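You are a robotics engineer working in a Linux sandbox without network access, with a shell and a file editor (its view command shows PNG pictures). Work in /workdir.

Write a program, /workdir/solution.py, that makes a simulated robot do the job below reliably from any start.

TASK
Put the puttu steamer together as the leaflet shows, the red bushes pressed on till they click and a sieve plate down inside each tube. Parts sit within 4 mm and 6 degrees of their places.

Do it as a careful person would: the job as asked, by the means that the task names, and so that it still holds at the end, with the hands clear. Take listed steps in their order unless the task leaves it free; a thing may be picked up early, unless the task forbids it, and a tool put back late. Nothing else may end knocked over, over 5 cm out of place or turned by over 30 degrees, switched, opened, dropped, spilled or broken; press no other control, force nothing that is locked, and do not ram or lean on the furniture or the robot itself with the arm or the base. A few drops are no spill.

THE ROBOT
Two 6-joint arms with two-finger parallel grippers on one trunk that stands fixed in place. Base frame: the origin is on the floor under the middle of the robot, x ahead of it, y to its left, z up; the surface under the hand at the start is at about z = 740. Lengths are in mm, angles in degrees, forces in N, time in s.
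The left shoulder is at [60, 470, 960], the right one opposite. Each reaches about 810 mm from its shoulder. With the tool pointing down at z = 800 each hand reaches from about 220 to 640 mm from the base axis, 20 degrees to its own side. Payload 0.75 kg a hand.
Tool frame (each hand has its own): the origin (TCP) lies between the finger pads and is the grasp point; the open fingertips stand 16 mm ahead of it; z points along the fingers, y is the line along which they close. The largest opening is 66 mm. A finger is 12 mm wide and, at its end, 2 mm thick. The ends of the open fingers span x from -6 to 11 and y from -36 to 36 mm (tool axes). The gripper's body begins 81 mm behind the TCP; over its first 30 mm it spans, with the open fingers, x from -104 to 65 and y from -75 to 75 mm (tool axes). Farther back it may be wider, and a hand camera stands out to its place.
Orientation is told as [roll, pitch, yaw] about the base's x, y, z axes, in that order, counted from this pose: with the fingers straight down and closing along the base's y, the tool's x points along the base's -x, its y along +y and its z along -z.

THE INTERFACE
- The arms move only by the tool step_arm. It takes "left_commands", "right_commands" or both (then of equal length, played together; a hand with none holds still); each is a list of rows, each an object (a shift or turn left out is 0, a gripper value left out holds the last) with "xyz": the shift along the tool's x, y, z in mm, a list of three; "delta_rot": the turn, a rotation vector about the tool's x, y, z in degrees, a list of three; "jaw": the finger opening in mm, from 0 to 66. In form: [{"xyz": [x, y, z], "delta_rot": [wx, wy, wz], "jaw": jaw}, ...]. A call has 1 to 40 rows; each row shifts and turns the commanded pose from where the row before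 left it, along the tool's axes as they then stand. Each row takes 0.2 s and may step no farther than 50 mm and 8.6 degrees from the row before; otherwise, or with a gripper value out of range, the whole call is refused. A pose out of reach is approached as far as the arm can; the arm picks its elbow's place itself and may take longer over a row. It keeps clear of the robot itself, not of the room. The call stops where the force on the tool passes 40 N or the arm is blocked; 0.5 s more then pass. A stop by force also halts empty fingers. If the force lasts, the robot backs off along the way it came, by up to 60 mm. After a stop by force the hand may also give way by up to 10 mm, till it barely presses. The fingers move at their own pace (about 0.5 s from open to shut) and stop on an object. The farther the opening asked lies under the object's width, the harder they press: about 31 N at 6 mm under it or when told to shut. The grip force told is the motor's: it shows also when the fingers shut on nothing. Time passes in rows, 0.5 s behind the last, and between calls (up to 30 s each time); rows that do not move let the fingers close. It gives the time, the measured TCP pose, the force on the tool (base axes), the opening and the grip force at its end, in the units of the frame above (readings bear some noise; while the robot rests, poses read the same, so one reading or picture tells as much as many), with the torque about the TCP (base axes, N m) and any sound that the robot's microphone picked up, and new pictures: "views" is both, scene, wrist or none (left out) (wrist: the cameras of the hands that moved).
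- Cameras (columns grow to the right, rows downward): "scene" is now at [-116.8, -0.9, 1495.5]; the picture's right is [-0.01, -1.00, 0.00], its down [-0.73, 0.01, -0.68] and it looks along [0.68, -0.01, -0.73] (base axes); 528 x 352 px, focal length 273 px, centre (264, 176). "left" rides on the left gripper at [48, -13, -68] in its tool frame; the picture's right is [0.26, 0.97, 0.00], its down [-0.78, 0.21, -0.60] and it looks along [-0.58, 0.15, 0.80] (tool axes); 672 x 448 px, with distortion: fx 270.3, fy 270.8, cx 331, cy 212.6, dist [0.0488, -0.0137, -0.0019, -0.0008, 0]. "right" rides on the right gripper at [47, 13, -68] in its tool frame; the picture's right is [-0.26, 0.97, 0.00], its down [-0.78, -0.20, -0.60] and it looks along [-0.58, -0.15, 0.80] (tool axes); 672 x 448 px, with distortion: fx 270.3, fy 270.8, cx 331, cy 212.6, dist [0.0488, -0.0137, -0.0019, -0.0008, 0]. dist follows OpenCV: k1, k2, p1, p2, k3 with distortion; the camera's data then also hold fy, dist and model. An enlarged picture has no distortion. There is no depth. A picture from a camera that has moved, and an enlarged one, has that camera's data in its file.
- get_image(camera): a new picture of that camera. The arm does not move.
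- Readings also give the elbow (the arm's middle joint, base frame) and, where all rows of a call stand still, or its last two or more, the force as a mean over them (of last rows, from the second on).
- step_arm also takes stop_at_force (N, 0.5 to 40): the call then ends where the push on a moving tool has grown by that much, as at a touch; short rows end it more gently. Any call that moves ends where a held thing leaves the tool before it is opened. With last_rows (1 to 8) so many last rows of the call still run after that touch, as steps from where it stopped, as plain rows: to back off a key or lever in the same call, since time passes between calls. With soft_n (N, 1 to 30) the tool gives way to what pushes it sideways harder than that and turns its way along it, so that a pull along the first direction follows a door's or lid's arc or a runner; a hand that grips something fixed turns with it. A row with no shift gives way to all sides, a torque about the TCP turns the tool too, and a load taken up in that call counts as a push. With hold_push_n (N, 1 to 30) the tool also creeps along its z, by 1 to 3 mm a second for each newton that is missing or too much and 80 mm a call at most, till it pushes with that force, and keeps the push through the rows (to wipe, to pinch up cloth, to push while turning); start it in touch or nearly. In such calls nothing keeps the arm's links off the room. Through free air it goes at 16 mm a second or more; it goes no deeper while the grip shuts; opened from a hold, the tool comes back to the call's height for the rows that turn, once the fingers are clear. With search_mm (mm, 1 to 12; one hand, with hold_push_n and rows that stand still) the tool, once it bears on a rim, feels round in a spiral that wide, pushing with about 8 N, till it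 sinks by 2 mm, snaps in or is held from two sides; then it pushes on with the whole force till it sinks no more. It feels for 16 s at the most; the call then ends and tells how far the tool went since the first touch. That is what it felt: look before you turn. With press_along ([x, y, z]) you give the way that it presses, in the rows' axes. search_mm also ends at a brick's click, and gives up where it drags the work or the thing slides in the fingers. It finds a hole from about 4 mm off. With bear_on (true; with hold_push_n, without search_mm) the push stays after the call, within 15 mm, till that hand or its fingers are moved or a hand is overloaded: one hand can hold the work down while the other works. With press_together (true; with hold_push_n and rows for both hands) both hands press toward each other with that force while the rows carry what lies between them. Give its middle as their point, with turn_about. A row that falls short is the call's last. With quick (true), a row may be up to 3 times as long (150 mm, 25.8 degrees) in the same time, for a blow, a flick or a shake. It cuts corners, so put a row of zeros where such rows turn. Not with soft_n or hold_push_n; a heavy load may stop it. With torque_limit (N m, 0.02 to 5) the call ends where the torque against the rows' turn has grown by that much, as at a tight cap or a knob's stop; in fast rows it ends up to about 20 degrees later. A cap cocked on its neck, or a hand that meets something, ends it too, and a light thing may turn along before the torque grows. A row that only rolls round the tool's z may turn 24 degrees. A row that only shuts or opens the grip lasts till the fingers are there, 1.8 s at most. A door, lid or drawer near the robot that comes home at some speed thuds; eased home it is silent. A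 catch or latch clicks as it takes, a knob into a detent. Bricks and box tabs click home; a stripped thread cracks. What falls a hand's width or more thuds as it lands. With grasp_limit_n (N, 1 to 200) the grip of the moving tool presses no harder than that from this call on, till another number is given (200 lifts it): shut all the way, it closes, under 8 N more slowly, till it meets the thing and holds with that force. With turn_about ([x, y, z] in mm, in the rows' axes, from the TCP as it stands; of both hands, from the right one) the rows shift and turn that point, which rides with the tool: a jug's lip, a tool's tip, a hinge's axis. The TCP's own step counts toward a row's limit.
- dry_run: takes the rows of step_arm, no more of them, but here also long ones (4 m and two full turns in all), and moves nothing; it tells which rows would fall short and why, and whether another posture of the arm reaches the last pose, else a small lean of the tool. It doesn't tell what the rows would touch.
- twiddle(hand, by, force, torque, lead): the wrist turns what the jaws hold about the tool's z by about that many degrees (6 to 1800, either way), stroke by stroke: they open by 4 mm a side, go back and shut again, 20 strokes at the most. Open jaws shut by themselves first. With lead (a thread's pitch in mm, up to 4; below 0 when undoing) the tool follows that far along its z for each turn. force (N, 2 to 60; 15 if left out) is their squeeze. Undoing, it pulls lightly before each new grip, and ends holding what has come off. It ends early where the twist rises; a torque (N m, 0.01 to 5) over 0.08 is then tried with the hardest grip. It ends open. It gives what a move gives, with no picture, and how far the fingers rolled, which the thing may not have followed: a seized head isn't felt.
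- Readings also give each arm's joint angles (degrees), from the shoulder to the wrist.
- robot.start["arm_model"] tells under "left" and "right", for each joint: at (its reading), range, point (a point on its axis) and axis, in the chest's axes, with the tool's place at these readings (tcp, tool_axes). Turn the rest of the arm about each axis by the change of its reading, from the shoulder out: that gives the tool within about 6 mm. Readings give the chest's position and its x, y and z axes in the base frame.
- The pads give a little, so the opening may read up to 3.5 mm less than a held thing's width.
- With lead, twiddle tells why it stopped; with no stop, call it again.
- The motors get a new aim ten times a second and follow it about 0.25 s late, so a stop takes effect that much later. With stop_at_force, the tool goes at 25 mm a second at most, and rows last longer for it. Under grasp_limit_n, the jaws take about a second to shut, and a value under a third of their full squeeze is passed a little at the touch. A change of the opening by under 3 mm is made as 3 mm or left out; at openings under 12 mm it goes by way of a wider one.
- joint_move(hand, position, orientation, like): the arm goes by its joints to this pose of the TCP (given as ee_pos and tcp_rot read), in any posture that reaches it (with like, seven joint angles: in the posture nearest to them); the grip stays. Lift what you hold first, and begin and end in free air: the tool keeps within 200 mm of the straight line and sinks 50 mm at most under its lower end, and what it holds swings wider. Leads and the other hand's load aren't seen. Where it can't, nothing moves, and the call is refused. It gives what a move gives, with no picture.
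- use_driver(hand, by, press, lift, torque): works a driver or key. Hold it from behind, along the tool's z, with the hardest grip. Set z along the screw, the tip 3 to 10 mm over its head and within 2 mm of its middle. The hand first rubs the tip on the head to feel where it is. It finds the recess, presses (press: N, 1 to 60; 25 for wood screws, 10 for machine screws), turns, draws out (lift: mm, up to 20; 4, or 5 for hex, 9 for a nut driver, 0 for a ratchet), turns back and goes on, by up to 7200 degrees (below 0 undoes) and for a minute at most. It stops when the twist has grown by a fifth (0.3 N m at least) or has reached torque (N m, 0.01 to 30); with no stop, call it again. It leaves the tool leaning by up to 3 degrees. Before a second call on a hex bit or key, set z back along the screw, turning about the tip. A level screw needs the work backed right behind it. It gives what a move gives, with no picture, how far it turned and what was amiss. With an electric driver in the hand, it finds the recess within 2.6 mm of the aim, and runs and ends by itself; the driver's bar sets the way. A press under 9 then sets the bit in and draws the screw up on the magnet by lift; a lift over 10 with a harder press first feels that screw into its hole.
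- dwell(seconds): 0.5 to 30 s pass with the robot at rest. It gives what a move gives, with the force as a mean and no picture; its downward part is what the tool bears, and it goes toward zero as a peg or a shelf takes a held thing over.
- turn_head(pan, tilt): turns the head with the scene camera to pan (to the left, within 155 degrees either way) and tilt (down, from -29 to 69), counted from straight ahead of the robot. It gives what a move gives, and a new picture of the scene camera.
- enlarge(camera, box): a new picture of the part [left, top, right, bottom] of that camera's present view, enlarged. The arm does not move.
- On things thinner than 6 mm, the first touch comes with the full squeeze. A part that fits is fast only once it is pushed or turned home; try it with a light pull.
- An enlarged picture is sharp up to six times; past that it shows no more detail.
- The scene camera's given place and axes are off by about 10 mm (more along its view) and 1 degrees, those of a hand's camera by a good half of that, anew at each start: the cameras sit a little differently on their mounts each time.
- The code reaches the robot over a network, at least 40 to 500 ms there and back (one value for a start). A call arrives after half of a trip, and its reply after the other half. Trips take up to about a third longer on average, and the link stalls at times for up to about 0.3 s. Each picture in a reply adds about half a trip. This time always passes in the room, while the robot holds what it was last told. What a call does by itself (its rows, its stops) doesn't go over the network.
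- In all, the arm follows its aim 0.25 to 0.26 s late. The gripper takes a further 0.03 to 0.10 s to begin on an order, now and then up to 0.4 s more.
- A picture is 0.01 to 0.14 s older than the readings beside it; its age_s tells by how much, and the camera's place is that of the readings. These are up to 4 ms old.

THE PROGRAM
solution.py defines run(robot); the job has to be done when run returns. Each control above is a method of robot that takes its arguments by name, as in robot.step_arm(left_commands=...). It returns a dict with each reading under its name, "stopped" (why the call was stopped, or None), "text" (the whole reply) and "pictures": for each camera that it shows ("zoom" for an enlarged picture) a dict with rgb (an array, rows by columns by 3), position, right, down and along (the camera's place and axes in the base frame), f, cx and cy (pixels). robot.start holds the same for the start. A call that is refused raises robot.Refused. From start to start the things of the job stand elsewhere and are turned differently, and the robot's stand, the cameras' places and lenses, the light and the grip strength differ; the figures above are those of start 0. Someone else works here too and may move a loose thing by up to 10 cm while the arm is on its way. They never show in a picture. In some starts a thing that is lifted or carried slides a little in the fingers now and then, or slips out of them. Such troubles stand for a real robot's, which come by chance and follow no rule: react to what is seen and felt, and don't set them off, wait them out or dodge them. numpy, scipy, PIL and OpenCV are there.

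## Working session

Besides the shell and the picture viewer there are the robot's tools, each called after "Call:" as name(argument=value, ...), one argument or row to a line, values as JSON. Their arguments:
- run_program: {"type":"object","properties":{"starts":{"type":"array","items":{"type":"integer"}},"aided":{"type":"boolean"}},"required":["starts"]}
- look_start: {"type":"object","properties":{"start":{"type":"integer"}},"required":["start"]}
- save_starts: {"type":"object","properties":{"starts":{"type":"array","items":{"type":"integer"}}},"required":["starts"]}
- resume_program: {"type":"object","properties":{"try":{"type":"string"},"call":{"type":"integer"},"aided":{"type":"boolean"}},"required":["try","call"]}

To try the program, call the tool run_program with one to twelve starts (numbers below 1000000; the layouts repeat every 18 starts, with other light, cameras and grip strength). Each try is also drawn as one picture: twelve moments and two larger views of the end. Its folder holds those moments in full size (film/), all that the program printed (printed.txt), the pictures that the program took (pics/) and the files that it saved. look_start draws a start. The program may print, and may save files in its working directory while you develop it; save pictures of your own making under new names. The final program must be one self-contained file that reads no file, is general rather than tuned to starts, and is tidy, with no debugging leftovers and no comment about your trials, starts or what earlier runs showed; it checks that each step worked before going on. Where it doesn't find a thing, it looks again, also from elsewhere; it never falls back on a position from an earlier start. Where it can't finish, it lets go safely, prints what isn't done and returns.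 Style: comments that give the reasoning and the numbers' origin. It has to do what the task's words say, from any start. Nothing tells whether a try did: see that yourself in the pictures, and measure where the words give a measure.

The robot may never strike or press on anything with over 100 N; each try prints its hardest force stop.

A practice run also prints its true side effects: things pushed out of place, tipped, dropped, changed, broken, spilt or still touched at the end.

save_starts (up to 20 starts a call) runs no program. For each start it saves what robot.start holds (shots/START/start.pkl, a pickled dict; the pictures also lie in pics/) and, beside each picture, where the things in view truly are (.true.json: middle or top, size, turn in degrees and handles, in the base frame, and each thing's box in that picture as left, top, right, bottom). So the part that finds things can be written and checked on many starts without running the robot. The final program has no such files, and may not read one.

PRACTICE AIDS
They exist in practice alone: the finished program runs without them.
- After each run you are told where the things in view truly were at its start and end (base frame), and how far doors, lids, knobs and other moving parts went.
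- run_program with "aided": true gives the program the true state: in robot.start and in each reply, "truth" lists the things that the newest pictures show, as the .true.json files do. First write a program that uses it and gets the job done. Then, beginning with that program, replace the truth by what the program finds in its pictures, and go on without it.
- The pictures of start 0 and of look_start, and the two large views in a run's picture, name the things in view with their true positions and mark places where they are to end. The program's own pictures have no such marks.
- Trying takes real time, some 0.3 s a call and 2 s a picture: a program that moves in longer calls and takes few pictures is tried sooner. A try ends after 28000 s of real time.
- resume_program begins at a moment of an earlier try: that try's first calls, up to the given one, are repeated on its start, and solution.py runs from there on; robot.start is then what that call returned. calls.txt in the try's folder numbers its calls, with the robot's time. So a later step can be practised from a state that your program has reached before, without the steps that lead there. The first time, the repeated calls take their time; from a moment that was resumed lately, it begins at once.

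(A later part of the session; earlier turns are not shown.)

```bash
cd /workdir && cat dev/src/60_arm.py dev/src/70_survey.py
```

```text
# -------------------------------------------------------------------------------------- moving

class Arm:
    """Moves one arm. Its methods take and give true poses, as the scene has them calibrated."""

    # The soft joints follow their commands with friction. Each stays put while its command is
    # within PLAY of it, apart from a droop under the weight; both were read off slow sweeps.
    PLAY = np.array([0.13, 0.95, 0.35, 0.15, 0.2, 0.15])
    DROOP = np.array([0, -1.1, -0.2, 0, -0.3, 0])
    # In N m per radian, from the force that the robot read while it pressed.
    STIFFNESS = np.array([200, 200, 200, 60, 100, 10])
    HELD_UP = 3.5  # in free air the closed loop follows within 3 mm

    def __init__(self, body, side):
        self.body, self.side, self.scene = body, side, body.scene
        self.grip = self.scene.grips[side]
        self.aim = None  # the commanded pose in the robot's own terms, where it is known
        self.droop = self.DROOP
        self.held, self.grasp = None, None  # the part in the hand, and how it is held
        self.misses = 0  # how often it was offered to its seat in vain
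        self.trying, self.failed = None, []  # the tool pose aimed at, and those that did not work

    def tool(self, joints=None):
        joints = self.body.joints[self.side] if joints is None else joints
        return self.scene.tools[self.side].pose({self.side: joints})

    def joints_for(self, tool):
        """The joint readings at which the tool truly has this pose."""
        joints = wanted = read_joints(self.side, tool)
        for _ in range(3):
            joints = joints + wanted - read_joints(self.side, self.tool(joints))
        return joints

    def planner(self, jaw=None, without=(), loaded=True):
        """A planner for the arm as it is now, with what it holds."""
        body, load = self.body, None
        if self.held and loaded:
            load = outline_balls(self.held.shape)
            load[:, :3] = carry(self.in_hand(), load[:, :3])
        obstacles = Obstacles(self.scene, body.joints, body.jaws, self.side, [self.held, *without])
        return Planner(self, obstacles, body.jaws[self.side] if jaw is None else jaw, load)

    def in_hand(self):
        """The held part's pose in the tool frame."""
        return self.grip.local @ self.held.local

    def has(self, grasp):
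        """Whether the jaws read that grasp's width; pads and rubber may yield by a fifth of it."""
        return 0.8 * grasp.width < self.body.jaws[self.side] < grasp.width + 3.5

    def play(self, rows, **options):
        """Plays rows, in calls of the 40 that one may have. Raises Trouble at a stop or a slip."""
        for first in range(0, len(rows), 40):
            reply = self.body.call(self.body.robot.step_arm,
                                   **{f"{self.side}_commands": rows[first:first + 40]}, **options)
            if reply["stopped"] or "out of reach" in reply["text"]:
                self.aim = None
                raise Trouble(f"the {self.side} arm stopped: {reply['stopped'] or 'out of reach'}")
            if self.held and not self.has(self.grasp):
                self.aim = None
                raise Trouble(f"the {self.held.shape.name} slipped out of the fingers")

    def anchor(self):
        """Rows count from the commanded pose, which no reading tells; a joint move sets it."""
        self.aim = read_tool(self.side, self.body.joints[self.side] + self.droop)
        angles = Rotation.from_matrix(self.aim[:3, :3] @ FINGERS_DOWN).as_euler("xyz", True)
        self.body.call(self.body.robot.joint_move, hand=self.side,
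                       position=self.aim[:3, 3].tolist(), orientation=angles.tolist(),
                       like=self.body.postures[self.side])  # any other would swing the hand round

    def command(self, postures):
        """Commands the joints through these readings."""
        if self.aim is None:
            self.anchor()
        rows = []
        for joints in postures:
            aim = read_tool(self.side, joints + self.droop)
            move = inverse(self.aim) @ aim
            shift, spin = move[:3, 3], turn_vector(move[:3, :3])
            # A row may turn by 8.6 degrees; 32 mm in its 0.2 s is a gentle pace for a load.
            count = int(max(np.linalg.norm(shift) / 32, np.linalg.norm(spin) / 8.4)) + 1
            rows += [{"xyz": (shift @ turn(spin * n / count) / count).tolist(),
                      "delta_rot": (spin / count).tolist()} for n in range(count)]
            self.aim = aim
        self.play(rows)

    def travel(self, goal, margin=30):
        planner, start = self.planner(), self.tool()
        tools = planner.way(start, goal, margin) or planner.way(start, goal, 0.6 * margin)
        if not tools:
            raise Trouble(f"no free way for the {self.side} arm")
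        self.command([self.joints_for(tool) for tool in tools])

    def track(self, tool, point, gain=0.6):
        """One step in closed loop to a pose nearby: each joint is commanded past its goal by its
        play, and what it then lacks is laid to its droop. Gives the error of the tool's point."""
        before, wanted = self.body.joints[self.side], self.joints_for(tool)
        posture = wanted + self.PLAY * np.clip((wanted - before) / 0.1, -1, 1)
        self.command([posture])
        expected = np.clip(before, posture - self.PLAY, posture + self.PLAY)
        droop = self.droop + gain * (expected - self.body.joints[self.side])
        self.droop = np.clip(droop, self.DROOP - 2.5, self.DROOP + 2.5)  # more is not the weight's
        trace("track", self, tool, point, before, wanted, posture)
        return carry(self.tool(), point) - carry(tool, point)

    def height_over(self, tool, point):
        return (carry(self.tool(), point) - carry(tool, point))[2]

    def close_in(self, tool, point, gate, within):
        """Lowers the tool till it is gate over a pose, and point within so much of the vertical.
        Steps that all go down keep the shoulder on one side of its play, where it follows well."""
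        height, extra = self.height_over(tool, point), 0
        while extra < 6:
            extra += height <= gate
            height -= 0.4 if extra else np.clip(0.3 * (height - gate), 2, 20)
            error = self.track(raised(tool, height), point)
            if height <= gate and np.hypot(*error[:2]) < within:
                break
        return height

    def sink(self, tool, point, heights):
        """Goes on down through these heights till the tool is held up. Gives the height it has.
        A joint that merely sticks comes loose when the step is repeated."""
        for height in heights:
            if all(self.track(raised(tool, height), point, gain=0.35)[2] > self.HELD_UP
                   for _ in range(3)):
                break
        return self.height_over(tool, point)

    def push(self, touch, point, force):
        """From the posture touch, presses a point of the tool straight down. Each joint is
        commanded as far as its share of the load takes; a plain shift would also push sideways."""
        heights = [carry(self.tool(touch + step), point)[2] for step in 0.01 * np.eye(7, 6)]
        levers = np.degrees(np.subtract(heights[:6], heights[6]) / 0.01) / 1000  # m per radian
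        give = np.degrees(-force * levers / self.STIFFNESS)
        self.command([touch + give + self.PLAY * np.clip(give / 0.3, -1, 1)] * 2)

    def rise(self, height):
        """Straight up, slowly at first while the joints turn round in their play."""
        start, risen = self.tool(), 0
        while risen < height:
            risen = min(risen + np.clip(risen, 4, 20), height)
            self.track(raised(start, risen), 0 * Z)

    def set_jaw(self, opening, **options):
        self.play([{"jaw": float(opening)}], **options)

    def park(self):
        """High beside the table, out of the head camera's view and of the other arm's way."""
        goal = tool_at((250, 0.96 * SHOULDERS[self.side][1], 1130), 0, 0)
        if np.linalg.norm(self.tool()[:3, 3] - goal[:3, 3]) > 60:
            self.travel(goal, margin=50)
        if not self.held and self.body.jaws[self.side] < OPEN - 2:
            self.set_jaw(OPEN)  # the fingers then hide least from the hand's camera

    def viewpoint(self, target, distance, swing, tilt):
        """The tool pose from which the hand camera has target just beyond the fingertips."""
        tool = tool_at(0 * Z, bearing(target - SHOULDERS[self.side]) + swing, tilt)
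        seen = carry(tool @ self.scene.cameras[self.side].local, distance * unit(Z - 0.3 * Y))
        return pose(target - seen) @ tool

    def face(self, points, distance):
        """Goes to where the hand camera has most of these points in sight, and the arm hides few
        of them from the head. Tells if it could."""
        body, scene, planner, options = self.body, self.scene, self.planner(), []
        for swing, tilt in product(range(-150, 151, 30), range(-30, 41, 14)):
            tool = self.viewpoint(points.mean(0), distance, swing, tilt)
            if planner.clear(tool, 40, slack=-5):
                joints = {**body.joints, self.side: self.joints_for(tool)}
                eyes = [scene.cameras[name].pose(joints)[:3, 3] for name in (self.side, "scene")]
                from_hand, from_head = (scene.hidden(joints, body.jaws, eye, points).mean()
                                        for eye in eyes)
                way = np.linalg.norm(joints[self.side] - body.joints[self.side])
                if from_hand < 0.75:
                    options.append((from_hand + from_head / 2 + way / 1000, tool))
        for _, tool in sorted(options, key=lambda option: option[0])[:3]:
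            with suppress(Trouble):
                self.travel(tool, margin=40)
                return True
        return False


class Body:
    """The robot's latest readings, its arms and its cameras."""

    def __init__(self, robot):
        self.robot, self.handled = robot, None  # the part that a click would come from
        self.note(robot.start)
        # Table and parts fill the head camera's picture from this tilt.
        reply = self.call(robot.turn_head, pan=0, tilt=45)
        pictures = {**robot.start["pictures"], **reply["pictures"]}
        self.scene = Scene(camera_pose(pictures["scene"]), {
            side: inverse(self.read_pose(robot.start, side)) @ camera_pose(pictures[side])
            for side in SIDES})
        self.lenses = {name: View(picture, name, self.joints, self.jaws)
                       for name, picture in pictures.items()}
        self.arms = {side: Arm(self, side) for side in SIDES}

    @staticmethod
    def read_pose(reply, side):
        rotation = Rotation.from_euler("xyz", reply[f"{side}_tcp_rot"], degrees=True).as_matrix()
        return pose(reply[f"{side}_ee_pos"], rotation @ FINGERS_DOWN)

    def note(self, reply):
        # The robot counts the right arm's joints mirrored; here both arms count like the left.
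        self.joints = {side: read_joints(side, self.read_pose(reply, side)) for side in SIDES}
        self.postures = {side: list(reply[f"{side}_joint angles"]) for side in SIDES}
        self.jaws = {side: reply[f"{side}_gripper_width"] for side in SIDES}

    def call(self, control, **arguments):
        try:
            reply = control(**arguments)
        except self.robot.Refused as refusal:
            raise Trouble(f"the robot refused: {refusal}") from refusal
        self.note(reply)
        if self.handled and any(word in str(reply.get("heard")) for word in ("snap", "click")):
            self.handled.clicked = True
        return reply

    def park(self):
        for arm in self.arms.values():
            arm.park()

    def box_around(self, camera, points):
        """The part of a camera's picture that shows these points, at most sixfold enlarged."""
        lens = self.lenses[camera]
        pixels = lens.project(carry(inverse(self.scene.cameras[camera].pose(self.joints)), points))
        half = lens.size / 2 * np.clip((np.ptp(pixels, axis=0) / lens.size).max(), 1 / 6, 1)
        middle = np.clip((pixels.min(0) + pixels.max(0)) / 2, half, lens.size - half)
        return [*(middle - half).tolist(), *(middle + half).tolist()]

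    def picture(self, camera, box=None):
        if box is None:
            return self.robot.get_image(camera=camera)["pictures"][camera]
        return self.robot.enlarge(camera=camera, box=box)["pictures"]["zoom"]

    def look(self, **wishes):
        """Views by camera name: of the given points, enlarged, or the whole picture for None."""
        self.call(self.robot.dwell, seconds=0.5)
        before = self.joints
        pictures = [self.picture(name, None if points is None else self.box_around(name, points))
                    for name, points in wishes.items()]
        # The arms creep for seconds after a move, so each picture gets readings in between.
        self.call(self.robot.dwell, seconds=0.5)
        views = []
        for number, (camera, picture) in enumerate(zip(wishes, pictures), start=1):
            share = number / (len(pictures) + 3)
            joints = {side: before[side] + share * (self.joints[side] - before[side])
                      for side in SIDES}
            views.append(View(picture, camera, joints, self.jaws))
        return views

    def table_view(self):
        """The head camera's picture, pieced together from fourfold enlargements of the table."""
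        lens = self.lenses["scene"]
        corners = list(product(TABLE_BOX[:2], TABLE_BOX[2:], [TABLE]))
        corners.append((650, 0, 1000))  # the top of the steamer, once it stands
        pixels = lens.project(carry(inverse(self.scene.cameras["scene"].pose()), np.array(corners)))
        width, height = (lens.size // 4).tolist()
        top = int(np.clip(pixels[:, 1].min(), 0, height))
        rows = min(int(np.ptp(pixels[:, 1]) / height) + 1, 3)
        tiles = [[self.picture("scene", [u, v, u + width, v + height])
                  for u in range(0, 4 * width, width)]
                 for v in range(top, top + rows * height, height)]
        whole = np.vstack([np.hstack([tile["rgb"] for tile in row]) for row in tiles])
        return View({**tiles[0][0], "rgb": whole}, "scene", self.joints, self.jaws)


# ---------------------------------------------------------------------------- finding the parts

TABLE_BOX = (190, 800, -620, 680)  # what either arm can reach of the table
SURE = 0.6  # the share of its edges that a part has to show to count as found


def is_behind_leaflet(scene, point):
    """Whether a point is under or behind the board, whose drawings look like parts there."""
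    x, y, _ = carry(inverse(scene.of(LEAFLET)[0].pose()), point)
    return x > -15 and abs(y) < BOARD_WIDTH / 2 + 15


def room_at(scene, points, without=None):
    """How far these points are from the parts on the table, as seen from above."""
    return min((cdist(points[:, :2], axis_of(part.shape, part.pose())[:, :2]).min()
                - size_of(part.shape)[0] for part in scene.loose() if part is not without),
               default=np.inf)


@lru_cache(maxsize=len(KIT))  # a view may be searched twice
def candidates(scene, view, shape, box):
    """Where in the box the view seems to show that shape, as (share of its edges, place). Coarse
    scans come first; the best places of each are scanned again in steps of 1 mm."""
    step = 4 if view.camera == "scene" else 2.5  # in either about 2 px, the edge maps' leeway
    round_shape = shape._replace(patches=[one for one in shape.patches if one[0].at == MIDDLE])
    scans, found = [(round_shape, [0], shape.yaws, np.eye(4))], []
    if shape.toppled and scene.known_table is not None:  # at first all parts stand
        scans.append((shape, range(0, 360, 5), (-3, -1.5, 0, 1.5, 3), shape.rest))
    for coarse_shape, yaws, turns, rest in scans:
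        for share, place in scene.scan(view, coarse_shape, box, step, yaws, rest=rest)[:30]:
            if share > 0.6 * SURE:
                spot = place @ inverse(rest)
                x, y = spot[:2, 3]
                found += scene.scan(view, shape, (x - 6, x + 6, y - 6, y + 6), 1,
                                    bearing(spot[:, 0]) + np.array(turns), rest=rest)[:1]
    return found


def detect(scene, view, box, spread):
    """Adds to the scene those missing parts that the view shows in the box."""
    eye = scene.cameras[view.camera].pose(view.joints)[:3, 3]
    found = [(share - scene.mistrust(shape, place), shape, place) for shape in scene.missing()
             for share, place in candidates(scene, view, shape, box)]
    # The surest first: one part's edges may pass for another's, on its place or behind it.
    for share, shape, place in sorted(found, key=lambda one: -one[0]):
        axis, radius = axis_of(shape, place), size_of(shape)[0]
        # The point that has to be in sight, and the room that is needed; parts may touch.
        shown, needed = axis[0 if shape is SIEVE else -1], radius - 12
        if lies(place):
            shown, needed = axis[3], -10
        if (share > SURE and shape in scene.missing() and room_at(scene, axis) > needed
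                and not is_behind_leaflet(scene, axis[3])
                and not scene.hidden(view.joints, view.jaws, eye, shown[None])[0]):
            debug("detect", view.camera, shape.name, round(float(share), 2), place[:2, 3].round(), lies(place))
            Thing(scene, shape, place, on_table(spread, yaw=5 * (shape is not POT)))


def survey(body):
    """Finds leaflet and parts with the head camera, which is not yet calibrated."""
    body.park()
    overview, = body.look(scene=None)
    _, place = body.scene.scan(overview, LEAFLET, (450, 830, -400, 600), 8, LEAFLET.yaws)[0]
    Thing(body.scene, LEAFLET, place, on_table(30, yaw=5))
    view = body.table_view()
    detect(body.scene, view, TABLE_BOX, spread=30)
    return view


def seek_by_hand(body):
    """Sweeps the table with the hand cameras till no part is missing, beginning with the strip
    that the deck hides from the head."""
    for x, y in product((230, 400, 570), (570, 400, 230, 60, -110, -280, -450)):
        if not body.scene.missing():
            break
        arm = body.arms["left" if y > 0 else "right"]
        body.arms[other_side(arm.side)].park()
        if arm.face(np.array(list(product((x - 25, x + 25), (y - 60, y + 60), [TABLE + 10]))), 330):
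            view, = body.look(**{arm.side: None})
            box = (max(x - 110, TABLE_BOX[0]), x + 110, y - 120, y + 120)
            detect(body.scene, view, box, spread=4)
            body.scene.fit([view])


def forget_unseen(scene, sights, spared=None):
    """Drops the parts that should have shown in a fit and did not, unless they bear others."""
    for part in scene.loose() + scene.seated():
        if sights[part].gone and part is not spared and not scene.on(part):
            debug("unseen", part.shape.name, part.pose()[:2, 3].round(), sights[part])
            scene.forget(part)


def follow_pot(scene, view, lid):
    """The pot may have been moved with all that is on it: seeks it by the rim of its lid."""
    x, y, z = lid.pose()[:3, 3]
    share, place = scene.scan(view, LID._replace(patches=LID.patches[:1]),
                              (x - 120, x + 120, y - 120, y + 120), 4, height=z)[0]
    debug("pot moved", share, place[:3, 3] - (x, y, z))
    if share > 0.6 * SURE:  # tubes may hide a third of it
        moved = pose(place[:3, 3] - (x, y, z)) @ lid.parent.local
        scene.put(lid.parent, None, moved, on_table(4, yaw=10))


def calibration_poses(arm, count):
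    """Poses from which the hand camera has several parts in sight, with the joints as far apart
    as may be, so that the error of each can be told from the others'."""
    parts = np.array([thing.pose()[:3, 3] + 30 * Z for thing in arm.scene.things
                      if thing.shape is not LEAFLET])
    planner, lens, options = arm.planner(), arm.body.lenses[arm.side], []
    for target, distance, swing, tilt in product(parts, (240, 380), (-110, -50, 0, 50, 110),
                                                 (-30, -5, 25)):
        tool = arm.viewpoint(target, distance, swing, tilt)
        seen = carry(inverse(tool @ arm.scene.cameras[arm.side].local), parts)
        pixels = lens.project(seen)
        # The fingers fill the lower half of the picture, and far parts tell little.
        sights = (lens.inside(pixels) & (pixels[:, 1] < lens.centre[1]) & (seen[:, 2] > 0)
                  & (np.linalg.norm(seen, axis=1) < 520)).sum()
        if sights >= 3 and planner.clear(tool, 55, slack=-8):  # the arm may yet be 40 mm off
            options.append((sights, tool, arm.joints_for(tool) * (3, 2, 2, 1.5, 1.5, 0.7)))
    if not options:
        raise Trouble(f"the {arm.side} hand's camera has too few parts in reach")
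    chosen = [max(options, key=lambda option: option[0])]
    while len(chosen) < count:
        chosen.append(max(options, key=lambda option: min(option[0], 6) ** 0.5 * min(
            np.linalg.norm(option[2] - other[2]) for other in chosen)))
    return [tool for _, tool, _ in chosen]


def calibrate(body, table_view):
    """Finds the errors of the arms and cameras from ten views of the parts by each hand."""
    scene, views = body.scene, [table_view]
    start = scene.snapshot()
    scene.fit(views, search=False)
    for side, arm in body.arms.items():
        for tool in calibration_poses(arm, 10):
            with suppress(Trouble):  # the other poses will do
                arm.travel(tool, margin=50)
                views += body.look(**{side: None})
                scene.fit(views[-1:])
        arm.park()
    # The first views were weighed while the estimate was still far off; weigh all once more. Only
    # now are the cameras known well enough to tell the fingers' outline from their inner edges.
    forget_unseen(scene, scene.fit(views, fingers=True, since=start))
```

```bash
cd /workdir && cat dev/src/80_hands.py
```

```text
# -------------------------------------------------------------------------- taking and placing

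PAD_X = 3.0  # the fingers' middle lies this far beside the tool's axis
FINGERTIP = np.array([6.0, 0, 16])


class Grasp(namedtuple("Grasp", "height depth width opening force tilt aside roll",
                       defaults=[200, 0, 0, 0])):
    """A way to hold a part. It is taken at that height, and so far aside from its axis, by the
    point at that depth along the tool's z. The jaws come and go with opening, squeeze with force
    and then read width. The fingers are tilted from the part's axis, then rolled about theirs."""

    @property
    def pad(self):
        """The point of the tool that takes the part. A steep tilt is for reach: by the tips."""
        return np.array([PAD_X, 0, self.depth + 3.5 * (abs(self.tilt) > 50)])

    @property
    def hold(self):
        """The part's pose in the tool frame."""
        return (pose(self.pad, turn(self.roll * Z))
                @ inverse(tool_at((-self.aside, 0, self.height), 0, self.tilt)))

    def tilted(self, *tilts):
        return [self._replace(tilt=tilt) for tilt in tilts]


# The bush is squeezed so lightly that it stays round.
GRASPS = {"lid": Grasp(31, 4, 19.5, 40), "bush": Grasp(11.5, 9, 46.5, 60, force=1.5),
          "tube": Grasp(109, 4, 54.6, 66), "sieve": Grasp(107, 9, 11.5, 26),
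          "cap": Grasp(33, 9, 17.1, 36)}
TILTS = (0, 6, 11, 15, 19, 25, 34, 43, 50, 55, 61, 70)
# At a tilt of 90 the fingers point straight down at a toppled part; far past it the hand would
# touch the part. If the usual grip is hemmed in, it is taken by its faces, its foot or its rod.
TOPPLED_TILTS = np.r_[-125:-20:9, 26:117:9]
TOPPLED_GRASPS = {
    "bush": [*GRASPS["bush"].tilted(*TOPPLED_TILTS),
             *(Grasp(7.5, 9, 13.5, 32, 8, tilt=90, aside=20, roll=roll) for roll in (-90, 90))],
    "tube": [*GRASPS["tube"].tilted(*TOPPLED_TILTS),
             *GRASPS["tube"]._replace(height=16).tilted(*(180 - TOPPLED_TILTS[::2]))],
    "sieve": [*GRASPS["sieve"].tilted(*TOPPLED_TILTS),
              *Grasp(55, 9, 2.5, 22).tilted(*range(-107, -50, 18), *range(53, 110, 18)),
              *(Grasp(1, 9, 1.5, 24, tilt=90, aside=15, roll=roll) for roll in (-90, 90))]}
# The height of a part's foot over that of the part it sits on, and how far over that it meets it.
SEAT_HEIGHTS = {"lid": 72, "bush": 12, "tube": 0, "sieve": 20, "cap": 116}
ENTRIES = {"lid": 8, "bush": 16, "tube": 15, "sieve": 105, "cap": 9}
DETOUR = 5  # the cost of one more taking and leaving
ASKEW = (4, 4, 8, 6, 6, 3)  # the spread of a part that has caught on the rim of its seat
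Stance = namedtuple("Stance", "cost yaw")


class Seat(namedtuple("Seat", "base local")):
    """A place for a part: on another part, or on the table if base is None."""

    def pose(self):
        return self.base.pose() @ self.local if self.base else self.local


def tool_for(place, hold, yaw):
    """The tool pose of that yaw that has the held part at place; the parts are round. For a part
    on its side, yaw is the turn about its axis, from the pose that comes from above."""
    if lies(place):
        spin = yaw + bearing(-place[2]) - bearing(hold[2])
    else:
        spin = yaw - angles_of(place @ inverse(hold))[0]
    return place @ pose(rotation=turn(spin * Z)) @ inverse(hold)


def on_steamer(place):
    return place[2, 3] > TABLE + 50  # the lowest seat is the lid's, at 72


def entry_at(shape, place):
    """How far over that place a part is clear of what it stands on."""
    return ENTRIES[shape.name] if on_steamer(place) else 4


def best_stance(planner, place, hold, rise):
    """The yaw with which the hand best gets to place, and rise up from there."""
    arm, best = planner.arm, Stance(np.inf, None)
    toward, yaws = bearing(place[:3, 3] - SHOULDERS[arm.side]), range(0, 360, 15)
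    if lies(place):
        toward, yaws = 0, range(-45, 46, 15)
    for yaw in sorted(yaws, key=lambda yaw: abs(wrap(yaw - toward))):
        cost = (wrap(yaw - toward) / 100) ** 2
        if cost > best.cost:
            break
        tool = tool_for(place, hold, yaw)
        gaps = planner.gaps_over(tool, (0, rise / 2, rise))
        if gaps is not None and gaps.min() > -7:
            # The arm strays by about 2 mm, and by more near the ends of its joints' ranges.
            cost += (4 * np.exp(-gaps / 4) + 20 * np.exp(-gaps / 1.2)).sum()
            leeways = np.array([leeway(arm.joints_for(end)) for end in (tool, raised(tool, rise))])
            cost += (3 * np.exp(-leeways / 7) + 2 * np.maximum(-leeways, 0)).sum()
            for failed in arm.failed:  # keep some 40 mm or 20 degrees from what did not work
                apart = inverse(failed) @ tool
                apart = np.r_[apart[:3, 3] / 40, turn_vector(apart[:3, :3]) / 20]
                cost += 8 * np.exp(-apart @ apart)
            if cost < best.cost:
                best = Stance(cost, yaw)
    return best


def stances_for(arm, part, place, grasps):
    """For each grasp, the best stance in which the arm takes or leaves the part at place."""
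    return [best_stance(arm.planner(grasp.opening, without=[part]), place, grasp.hold,
                        entry_at(part.shape, place) + 50) for grasp in grasps]


def stance_costs(arm, part, place, grasps):
    """The costs of those stances. A slight slant is best, and a grip by the tips is less sure."""
    tilts = np.abs(wrap(np.array([grasp.tilt for grasp in grasps])))
    costs = [stance.cost for stance in stances_for(arm, part, place, grasps)]
    return costs + ((np.abs(tilts - lean_of(place)) - 10) / 35) ** 2 + (tilts > 50)


def free_spots(body, part, arms, laid=False):
    """The best places on the table for a part that these arms are to handle. If it is laid on its
    side, its top points away from the first arm or across, which suits standing it up. The table's
    edges are not known, so only the area among the places where parts stood at first is used."""
    scene, shape, spots = body.scene, part.shape, []
    for spot, angle in product(product(range(270, 720, 30), range(-450, 600, 30), [TABLE]),
                               (-70, 0, 70) if laid else [0]):
        offsets = np.array([spot - SHOULDERS[arm.side] for arm in arms])[:, :2]
        place = pose(spot)
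        if laid:
            place = pose(spot, turn((bearing(offsets[0]) + angle) * Z)) @ shape.rest
        axis = axis_of(shape, place)
        room = room_at(scene, axis, without=part) - size_of(shape)[0]
        if room > 25 and all(cv2.pointPolygonTest(scene.known_table, end[:2].tolist(), True) > -15
                             and not is_behind_leaflet(scene, end) for end in axis[[0, -1]]):
            reach = np.linalg.norm(offsets, axis=1).max()
            spots.append((min(room, 70) - 0.5 * max(reach - 540, 0), place))
    return [place for _, place in sorted(spots, key=lambda spot: -spot[0])[:18 if laid else 6]]


def routes_to(body, parts, seat):
    """The ways of standing parts to the seat, each as its cost and its first leg. A part is left
    with the tilt it was taken with. If no arm can do both, it is first left on the table: for the
    other arm, or for another tilt."""
    arms, grasps = list(body.arms.values()), GRASPS[parts[0].shape.name].tilted(*TILTS)
    leaves = [stance_costs(arm, parts[0], seat.pose(), grasps) for arm in arms]
    routes, second = [], np.argmin(np.min(leaves, axis=1))
    for part in parts:
        takes = [stance_costs(arm, part, part.pose(), grasps) for arm in arms]
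        routes += [(cost, part, arm, grasp, seat) for arm, take, leave in zip(arms, takes, leaves)
                   for grasp, cost in zip(grasps, take + leave)]
        first = np.argmin(np.min(takes, axis=1))
        if min(route[0] for route in routes) > takes[first].min() + leaves[second].min() + DETOUR:
            for place in free_spots(body, part, (arms[first], arms[second])):
                onward = min(stance_costs(arms[second], part, place, grasps) + leaves[second])
                costs = takes[first] + stance_costs(arms[first], part, place, grasps)
                routes += [(cost + DETOUR + onward, part, arms[first], grasp, Seat(None, place))
                           for grasp, cost in zip(grasps, costs)]
    return routes


def routes_upright(body, parts):
    """The ways to stand up one of these toppled parts on the table. One that lies badly for that
    is first laid elsewhere."""
    name, routes = parts[0].shape.name, []
    easy = GRASPS[name].tilted(44, 62)
    for part, arm in product(parts, body.arms.values()):
        takes = stance_costs(arm, part, part.pose(), TOPPLED_GRASPS[name])
        worthy = np.flatnonzero(takes < takes.min() + 20)
        grasps, takes = [TOPPLED_GRASPS[name][n] for n in worthy], takes[worthy]
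        upright = free_spots(body, part, [arm])
        if not (grasps and upright):
            continue
        stand = np.min([stance_costs(arm, part, place, easy) for place in upright], axis=0)
        goals = [(place, 0) for place in upright]
        goals += [(place, DETOUR + min(stance_costs(arm, part, place, easy) + stand))
                  for place in free_spots(body, part, [arm], laid=True)]
        for place, onward in goals:
            costs = takes + stance_costs(arm, part, place, grasps) + onward
            routes += [(cost, part, arm, grasp, Seat(None, place))
                       for grasp, cost in zip(grasps, costs)]
    return routes


def choose_route(body, shape, seat):
    """The first leg of the best way of a part to the seat, as (part, arm, grasp, goal). One that
    lies askew on the steamer goes first; toppled ones go last, when there is more room."""
    parts = [part for part in body.scene.loose() if part.shape is shape]
    astray = [part for part in parts if on_steamer(part.pose())]
    standing = astray or [part for part in parts if not lies(part.pose())]
    routes = routes_to(body, standing, seat) if standing else routes_upright(body, parts)
    cost, *leg = min(routes, key=lambda route: route[0], default=[np.inf])
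    if cost == np.inf:
        raise Trouble(f"neither arm can bring a {shape.name} to its place")
    debug("route", leg[0].shape.name, leg[0].pose()[:2, 3].round(), "LYING" * int(lies(leg[0].pose())), round(cost, 1), leg[1].side, leg[2].height, leg[2].tilt,
          leg[3].pose()[:3, 3].round())
    return leg


def hover_over(arm, tool, lowest):
    """Goes over a tool pose, as low as the arm may travel."""
    planner, arm.trying = arm.planner(), tool
    height = next((height for height in np.arange(lowest, lowest + 160, 12)
                   if planner.clear(raised(tool, height), planner.margins(22), slack=5)), lowest)
    arm.travel(raised(tool, height))


def room_around(place):
    """The corners of a box that holds the tallest part at that place, and its neighbours."""
    return place[:3, 3] + np.array(list(product((-70, 70), (-90, 90), (-10, 150))))


def points_on(part):
    return carry(part.pose(), outline_balls(part.shape)[:, :3])


def inspect(body, arm, part, around, jump=None):
    """Measures anew what the arm's camera shows, and the head's around a place. The part may have
    slid in the hand, or else moved by jump. Gives the Sight of each thing."""
    scene = body.scene
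    scene.loosen(scene.tools[arm.side], (0.4, 0.4, 0.4, 0.1, 0.1, 0.1))  # beyond the arm's model
    doubts = [(part, jump, part)] if jump else []
    if part is arm.held:
        scene.loosen(arm.grip, (0.8, 0.3, 0.8, 0.3, 0.8, 0.6))
        doubts = [(arm.grip, (6, 0.5, 6, 2, 8, 3), part)]
        if part.shape is BUSH and not arm.grasp.roll:  # the pads give 1 mm, the ring the rest
            part.squash[1, 1] = min(1, (body.jaws[arm.side] + 1) / (2 * size_of(BUSH)[0]))
    # The pot slides easily, and all the rest with it.
    doubts += [(pot, on_table(8, yaw=4), lid) for pot in scene.of(POT) for lid in scene.on(pot)]
    sights = scene.fit_doubting(body.look(**{arm.side: None, "scene": room_around(around)}), doubts)
    trace("inspect", body, part, sights)
    return sights


def lose(scene, part):
    if part in scene.loose():
        scene.errors_of_sight.append((part.shape, part.pose()))
    scene.forget(part)
    raise Trouble(f"the {part.shape.name} is not where it was")


def approach(body, arm, part, tool, lowest):
    """Hovers over a tool pose at a loose part, and measures where that part now is."""
    hover_over(arm, tool, lowest)
    body.scene.loosen(part, on_table(2, yaw=2))
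    sight = inspect(body, arm, part, part.pose(), jump=on_table(10, yaw=10))[part]
    if sight.due < 40 and arm.face(points_on(part), 230):
        sight = inspect(body, arm, part, part.pose())[part]
        hover_over(arm, tool, lowest)
    if sight.share < (0.3 if lies(part.pose()) else 0.45):  # on its side it mirrors the table
        lose(body.scene, part)


def take(body, arm, part, grasp):
    """Takes up a loose part, and measures how it lies in the hand."""
    scene, hold, pad = body.scene, grasp.hold, grasp.pad
    (_, yaw), = stances_for(arm, part, part.pose(), [grasp])
    radius, top = size_of(part.shape)
    # At entry the fingertips are level with its top; lift takes it well clear of where it stood.
    entry = (radius if lies(part.pose()) else top - grasp.height) + FINGERTIP[2] - pad[2]
    lift = entry_at(part.shape, part.pose()) + 40
    approach(body, arm, part, tool_for(part.pose(), hold, yaw), entry + 35)
    tool = tool_for(part.pose(), hold, yaw)
    arm.set_jaw(grasp.opening)
    height = arm.close_in(tool, pad, entry + 3, within=1.5)
    sights = scene.fit(body.look(**{arm.side: None}))
    trace("inspect", body, part, sights)
    # Someone may have taken it from under the hand. From so near, few edges match in any case.
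    if sights[part].gone and sights[part].share < 0.15:
        lose(scene, part)
    if arm.sink(tool, pad, np.linspace(height, 0, int(height / 3) + 2)[1:]) > 3.5:
        raise Trouble(f"the fingers met something over the {part.shape.name}")
    arm.set_jaw(0, grasp_limit_n=grasp.force)
    debug("width", body.jaws[arm.side], "off", carry(inverse(arm.tool()), carry(tool, pad)) - pad)
    if not arm.has(grasp):
        raise Trouble(f"the fingers missed the {part.shape.name}")
    # The closing fingers bring the part to their middle. All but the lid are round, and are told
    # with their y along the fingers' from now on.
    held = inverse(arm.tool() @ pose(pad)) @ part.pose()
    held[1, 3] -= carry(held @ inverse(hold), pad)[1]
    if part.round:
        held = held @ pose(rotation=turn((bearing(held[1]) - 90) * Z))
    sag = 5 if lies(part.pose()) else 0.7  # held by one end, a lying part swings down a little
    scene.put(arm.grip, scene.tools[arm.side], pose(pad), (1, 0.7, 1, 0.5, sag, 0.7))
    scene.put(part, arm.grip, held, (0, 0, 0, 0, 0, 3))
    arm.held, arm.grasp, arm.misses, part.clicked = part, grasp, 0, False
    arm.rise(lift)
    inspect(body, arm, part, part.pose(body.joints))


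def stance_to_leave(arm, seat):
    shape, place = arm.held.shape, seat.pose()
    planner = arm.planner(arm.grasp.opening, loaded=False)
    return best_stance(planner, place, arm.in_hand(), entry_at(shape, place) + 45)


def leave(body, arm, seat, aside=(0, 0)):
    """Sets the held part down in its seat, aiming aside by so much along and across the hand."""
    part = body.handled = arm.held
    name = part.shape.name
    entry, yaw = entry_at(part.shape, seat.pose()), stance_to_leave(arm, seat).yaw
    if yaw is None:
        raise Trouble(f"the {arm.side} arm cannot set the {name} down as it holds it")
    hover_over(arm, tool_for(seat.pose(), arm.in_hand(), yaw), entry + 35)
    sights = inspect(body, arm, part, raised(seat.pose(), entry / 2))
    if seat.base and sights[seat.base].gone:
        raise Lost(f"the {seat.base.shape.name} is not where it was")
    tool = pose(turn(yaw * Z) @ (*aside, 0)) @ tool_for(seat.pose(), arm.in_hand(), yaw)
    foot = arm.in_hand()[:3, 3]
    height = arm.close_in(tool, foot, entry + 4, within=0.7 if seat.base else 2)
    # Short steps where it meets the rim and the seat, longer ones between. A bush stops early.
    heights = np.r_[np.arange(height - 2.5, max(entry - 8, 0), -2.5), np.arange(entry - 12, 6, -6),
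                    np.arange(np.clip(entry - 9, 0, 6), -5 + 4 * (part.shape is BUSH), -2.5)]
    height = arm.sink(tool, foot, heights)
    debug("rests at", round(height, 1))
    if height > np.clip(entry - 4, 4, 12):  # once past the rim, a part finds its way
        raise Trouble(f"the {name} stays {height:.0f} mm over its place")
    arm.held, part.squash = None, np.eye(4)
    put_in(body.scene, part, seat, part.pose(body.joints))
    arm.set_jaw(arm.grasp.opening)
    arm.rise(50)
    check_seated(body, arm, part)


def put_in(scene, part, seat, like):
    """Takes it that the part sits in the seat, turned about its axis as in the pose like."""
    spin = bearing((inverse(seat.pose()) @ like)[:, 0])
    spread = (1, 1, 0.5, 0.2, 0.2, 2) if seat.base else on_table(2, yaw=2)
    scene.put(part, seat.base, seat.local @ pose(rotation=turn(spin * Z)), spread)
    part.seat = seat


def set_loose(scene, part):
    """Takes it that the part merely lies where it is, and has to be taken anew."""
    scene.put(part, None, part.pose(), ASKEW)
    part.home = False


def sits_right(part):
    """Whether a part is within the task's 4 mm and 6 degrees of its seat, less the measuring error.
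    A bush that is yet to be pressed need only be on its nozzle."""
    off = inverse(part.seat.local) @ part.local
    debug("sits", part.shape.name, off[:3, 3], round(lean_of(off), 1))
    if part.shape is BUSH and not part.clicked:
        return np.hypot(*off[:2, 3]) < 3.5 and off[2, 3] < 9 and lean_of(off) < 12
    return np.linalg.norm(off[:3, 3]) < 3.5 and lean_of(off) < 4.5


def check_seated(body, arm, part):
    """Raises Trouble unless the pictures show the part in its seat. What seems amiss from where
    the hand is, is looked at once more from elsewhere."""
    scene, seat = body.scene, part.seat
    jump = ASKEW if seat.base else on_table(8, yaw=4)
    for again in (False, True):
        put_in(scene, part, seat, part.pose())
        if again:
            arm.face(points_on(part), 230)
        sight = inspect(body, arm, part, seat.pose(), jump)[part]
        if not sight.gone and (not seat.base or sits_right(part)):
            return
    if sight.gone:
        lose(scene, part)
    set_loose(scene, part)
    raise Trouble(f"the {part.shape.name} does not sit right")


def press(body, bush):
    """Presses a bush home with a fingertip on either side of the nozzle, till it clicks."""
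    seat, opening, options = bush.seat, 39, []  # the opening is midway across the rubber
    for arm in body.arms.values():
        planner = arm.planner(opening, without=[bush])
        way = np.linalg.norm(arm.tool()[:2, 3] - seat.pose()[:2, 3])
        for tilt in TILTS:
            hold = pose(FINGERTIP) @ inverse(tool_at(size_of(BUSH)[1] * Z, 0, tilt))
            cost, yaw = best_stance(planner, seat.pose(), hold, 40)
            options.append((cost + (tilt / 30) ** 2 + way / 300, arm, hold, yaw))
    _, arm, hold, yaw = min(options, key=lambda option: option[0])
    if yaw is None:
        raise Trouble("neither arm can press the bush")
    body.handled = bush
    body.arms[other_side(arm.side)].park()
    hover_over(arm, tool_for(seat.pose(), hold, yaw), 35)
    if inspect(body, arm, bush, seat.pose())[bush].gone:
        raise Lost("the bush is not where it was")
    tool = tool_for(seat.pose(), hold, yaw)
    arm.set_jaw(opening)
    height = arm.close_in(tool, FINGERTIP, 9, within=1)
    arm.sink(tool, FINGERTIP, np.arange(height - 2.5, -3, -2.5))
    touch = body.joints[arm.side]
    for force in range(12, 37, 4):  # push fits take up to 30 N, and the robot stops at 40
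        if not bush.clicked:
            arm.push(touch, FINGERTIP, force)
            debug("pressed", force, _R.last[arm.side + "_wrist_force"])
    arm.command([touch])
    arm.rise(50)
    body.scene.loosen(seat.base.parent, on_table(1, yaw=0.5))
    check_seated(body, arm, bush)
    if not bush.clicked:
        raise Trouble("the bush did not click")
```

```bash
cd /workdir && cat dev/src/90_run.py; ls runs/046_start4 runs/046_start4/pics | head -80
```

```text
# -------------------------------------------------------------------------------------- the job

# The leaflet's steps: which part goes on which, and where.
STEPS = ((LID, POT, [MIDDLE]), (BUSH, LID, NOZZLES), (TUBE, BUSH, [MIDDLE]),
         (SIEVE, TUBE, [MIDDLE]), (CAP, TUBE, [MIDDLE]))
# Where to aim when a part keeps landing on the rim of its seat, along and across the hand.
AIMS = ((0, 0), (0, 0), (2, 0), (-2, 0), (0, 2), (0, -2))
PATIENCE = 12  # moves and troubles per part: all the aims, a new grip, and some to spare


def part_in(scene, shape, seat):
    return next((part for part in scene.on(seat.base) if part.shape is shape
                 and np.allclose(part.seat.local, seat.local)), None)


def next_step(scene):
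    """The next shape and seat to be done, far seats first so that the near parts hide nothing."""
    for shape, base_shape, spots in STEPS:
        seats = [Seat(base, pose((*at, SEAT_HEIGHTS[shape.name])))
                 for base in scene.of(base_shape) for at in spots]
        seats.sort(key=lambda seat: (not part_in(scene, shape, seat), -seat.pose()[0, 3]))
        for seat in seats:
            part = part_in(scene, shape, seat)
            if not (part and part.home):
                return shape, seat
    return None


def arm_near(body, seat):
    return body.arms["left" if seat.pose()[1, 3] > 0 else "right"]


def seek_at_seat(body, shape, seat):
    """A part that slipped out over its seat may have landed in it, cocked on it, or beside it."""
    scene, (x, y, z), radius = body.scene, seat.pose()[:3, 3], size_of(shape)[0]
    view, = body.look(scene=np.vstack([room_around(seat.pose()), points_on(seat.base)]))
    taken = [other.pose()[:2, 3] for other in scene.seated() if other.shape is shape]
    reach = {BUSH: 126, LID: 81}.get(shape, 18)  # a bush finds room on the lid, the lid on the rim
    box = (x - reach, x + reach, y - reach, y + reach)
    places = [place for _, place in scene.scan(view, shape, box, 1.5, shape.yaws, z + 2)
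              if all(np.linalg.norm(place[:2, 3] - at) > 40 for at in taken)]
    if shape is SIEVE:  # only its knob shows, but the tube keeps its plate in the middle
        places = []
    # It may lean any way, with one side of its foot on a rim.
    leans = [np.eye(4)] + [pose(0.3 * radius * Z, turn(18 * turn(angle * Z)[:, 0]))
                           for angle in range(0, 360, 60) if shape is not LID]
    part = Thing(scene, shape, seat.pose(), np.zeros(6))
    put_in(scene, part, seat, seat.pose())
    # The head alone cannot tell higher from nearer, so a hand looks from another side.
    views, arm = [view], arm_near(body, seat)
    if arm.face(points_on(part), 260):
        views += body.look(**{arm.side: None})
    before, best, state = scene.snapshot(), 0.52, None
    for place, lean in product([seat.pose(), *places[:2]], leans):
        scene.restore(before)
        scene.put(part, seat.base, inverse(seat.base.pose()) @ place @ lean, ASKEW)
        share = scene.fit(views)[part].share - scene.mistrust(shape, part.pose())
        if share > best + 0.03:  # the plainest guess stands unless another is clearly better
            best, state = share, scene.snapshot()
    scene.restore(state or before)
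    debug("at seat?", shape.name, best, (inverse(seat.local) @ part.local)[:3, 3], lean_of(part.local))
    if not state:
        scene.forget(part)
    elif not sits_right(part):
        set_loose(scene, part)


def seek(body):
    """Looks the table over with the head, and seeks what is missing then also with the hands.
    Tells if all parts are found."""
    scene = body.scene
    body.park()
    view = body.table_view()
    sights = scene.fit([view])
    for lid in scene.of(LID):
        if lid in scene.seated() and sights[lid].gone:
            follow_pot(scene, view, lid)
            sights = scene.fit([view])
    shape, seat = next_step(scene) or (None, None)
    forget_unseen(scene, sights, spared=seat and seat.base)  # a dropped part may be hiding that
    detect(scene, view, TABLE_BOX, spread=4)
    if shape in scene.missing() and not part_in(scene, shape, seat):
        seek_at_seat(body, shape, seat)
    forget_unseen(scene, scene.fit([view], search=False))
    detect(scene, view, TABLE_BOX, spread=4)
    seek_by_hand(body)
    return not scene.missing()


def spot_for_held(body, arm):
    """The best place on the table for what the arm holds; on its side only if need be."""
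    places = free_spots(body, arm.held, body.arms.values()) + free_spots(body, arm.held, [arm])
    if arm.held.shape.toppled:
        places += free_spots(body, arm.held, [arm], laid=True)
    if not places:
        raise Trouble("there is no room on the table")
    spots = [Seat(None, place) for place in places]
    return spots[np.argmin([stance_to_leave(arm, spot).cost + 0.3 * rank + 25 * lies(spot.local)
                            for rank, spot in enumerate(spots)])]


def advance(body, shape, seat):
    """Brings a part one move nearer to being home in the seat."""
    scene = body.scene
    arm = next((arm for arm in body.arms.values() if arm.held), None)
    part = arm.held if arm else part_in(scene, shape, seat)
    if arm:  # an earlier try at leaving it failed
        arm.misses += 1
        if part.shape is shape and arm.misses < len(AIMS) and stance_to_leave(arm, seat).cost < 25:
            leave(body, arm, seat, AIMS[arm.misses])
        else:
            leave(body, arm, spot_for_held(body, arm))
    elif not part:
        body.park()
        part, arm, grasp, goal = choose_route(body, shape, seat)
        take(body, arm, part, grasp)
        leave(body, arm, goal)
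    elif shape is BUSH and not part.clicked:
        press(body, part)
    else:  # it is in its seat, but was not checked there or has come into doubt
        body.park()
        check_seated(body, arm_near(body, seat), part)
    part.home = part in scene.seated() and (part.clicked or part.shape is not BUSH)
    for arm in body.arms.values():
        arm.trying = None


def review(body):
    """Looks the steamer over with the hands away. What seems off is to be checked once more."""
    scene, parts = body.scene, body.scene.seated()
    body.park()
    views = body.look(scene=np.vstack([room_around(part.pose()) for part in parts]))
    sights = scene.fit_doubting(views, [(part, ASKEW, part) for part in parts])
    debug("review", [(part.shape.name, round(sights[part].share, 2), int(sights[part].due)) for part in parts])
    for part in parts:
        part.home = not sights[part].gone and sits_right(part)


def recover(body, trouble):
    """Finds out what the hands still hold after a trouble, and draws them up."""
    print(trouble)
    debug("TROUBLE", trouble)
    with suppress(Trouble):
        body.call(body.robot.dwell, seconds=1)  # emptied fingers need the time to shut
        for arm in body.arms.values():
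            if arm.held and not arm.has(arm.grasp):
                body.scene.forget(arm.held)
                arm.held = None
            tool, arm.trying = arm.trying, None
            if tool is not None:
                arm.failed.append(tool)
                if not arm.held:
                    arm.set_jaw(min(body.jaws[arm.side] + 15, OPEN))
                if np.linalg.norm(arm.tool()[:2, 3] - tool[:2, 3]) < 30:
                    arm.rise(40)


def assemble(body):
    """Works through the steps till all parts are home, or one of them has used up the patience."""
    scene, lost, most_home, idle = body.scene, False, 0, 0
    while idle < PATIENCE:
        try:
            if (lost or scene.missing()) and not (seek(body) or seek(body)):
                print(f"a {scene.missing()[0].name} is not found")
                return
            lost = False
            if scene.known_table is None:
                scene.known_table = cv2.convexHull(
                    np.float32([part.pose()[:2, 3] for part in scene.loose()]))
            if not next_step(scene):
                review(body)
            step = next_step(scene)
            if not step:
                return
            advance(body, *step)
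        except Trouble as trouble:
            lost = lost or isinstance(trouble, Lost)
            recover(body, trouble)
        home = sum(part.home for part in scene.seated())
        idle, most_home = (0, home) if home > most_home else (idle + 1, most_home)


def withdraw(body):
    """Puts down what is still held, and takes the hands away."""
    body.scene.wanted = ()  # a missing part must not keep the hands off the table now
    for arm, _ in product(body.arms.values(), range(3)):
        try:
            if arm.held:
                leave(body, arm, spot_for_held(body, arm))
            arm.park()
        except Trouble as trouble:
            recover(body, trouble)


def run(robot):
    body = Body(robot)
    try:
        calibrate(body, survey(body))
        seek_by_hand(body)
        assemble(body)
    except Trouble as trouble:
        recover(body, trouble)
    withdraw(body)
    home = [part.shape.name for part in body.scene.seated() if part.home]
    undone = [f"{shape.name} ({count - home.count(shape.name)} of {count})" for shape, count in KIT
              if shape is not POT and home.count(shape.name) < count]
    print("not in place: " + ", ".join(undone) if undone else "the steamer is put together")
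    report(body)


runs/046_start4:
calls.txt
debug.txt
film
film.png
fit001.pkl
fit002.pkl
fit003.pkl
fit004.pkl
fit005.pkl
fit006.pkl
fit007.pkl
fit008.pkl
fit009.pkl
fit010.pkl
fit011.pkl
fit012.pkl
fit013.pkl
fit014.pkl
fit015.pkl
fit016.pkl
fit017.pkl
fit018.pkl
fit019.pkl
fit020.pkl
fit021.pkl
fit022.pkl
fit023.pkl
fit024.pkl
fit025.pkl
fit026.pkl
fit027.pkl
fit028.pkl
fit029.pkl
fit030.pkl
fit031.pkl
fit032.pkl
fit033.pkl
fit034.pkl
fit035.pkl
fit036.pkl
fit037.pkl
fit038.pkl
fit039.pkl
fit040.pkl
fit041.pkl
fit042.pkl
fit043.pkl
fit044.pkl
fit045.pkl
fit046.pkl
fit047.pkl
fit048.pkl
fit049.pkl
fit050.pkl
fit051.pkl
fit052.pkl
fit053.pkl
fit054.pkl
fit055.pkl
fit056.pkl
fit057.pkl
fit058.pkl
fit059.pkl
fit060.pkl
fit061.pkl
fit062.pkl
fit063.pkl
fit064.pkl
fit065.pkl
fit066.pkl
fit067.pkl
fit068.pkl
fit069.pkl
fit070.pkl
fit071.pkl
fit072.pkl
fit073.pkl
fit074.pkl
fit075.pkl
```

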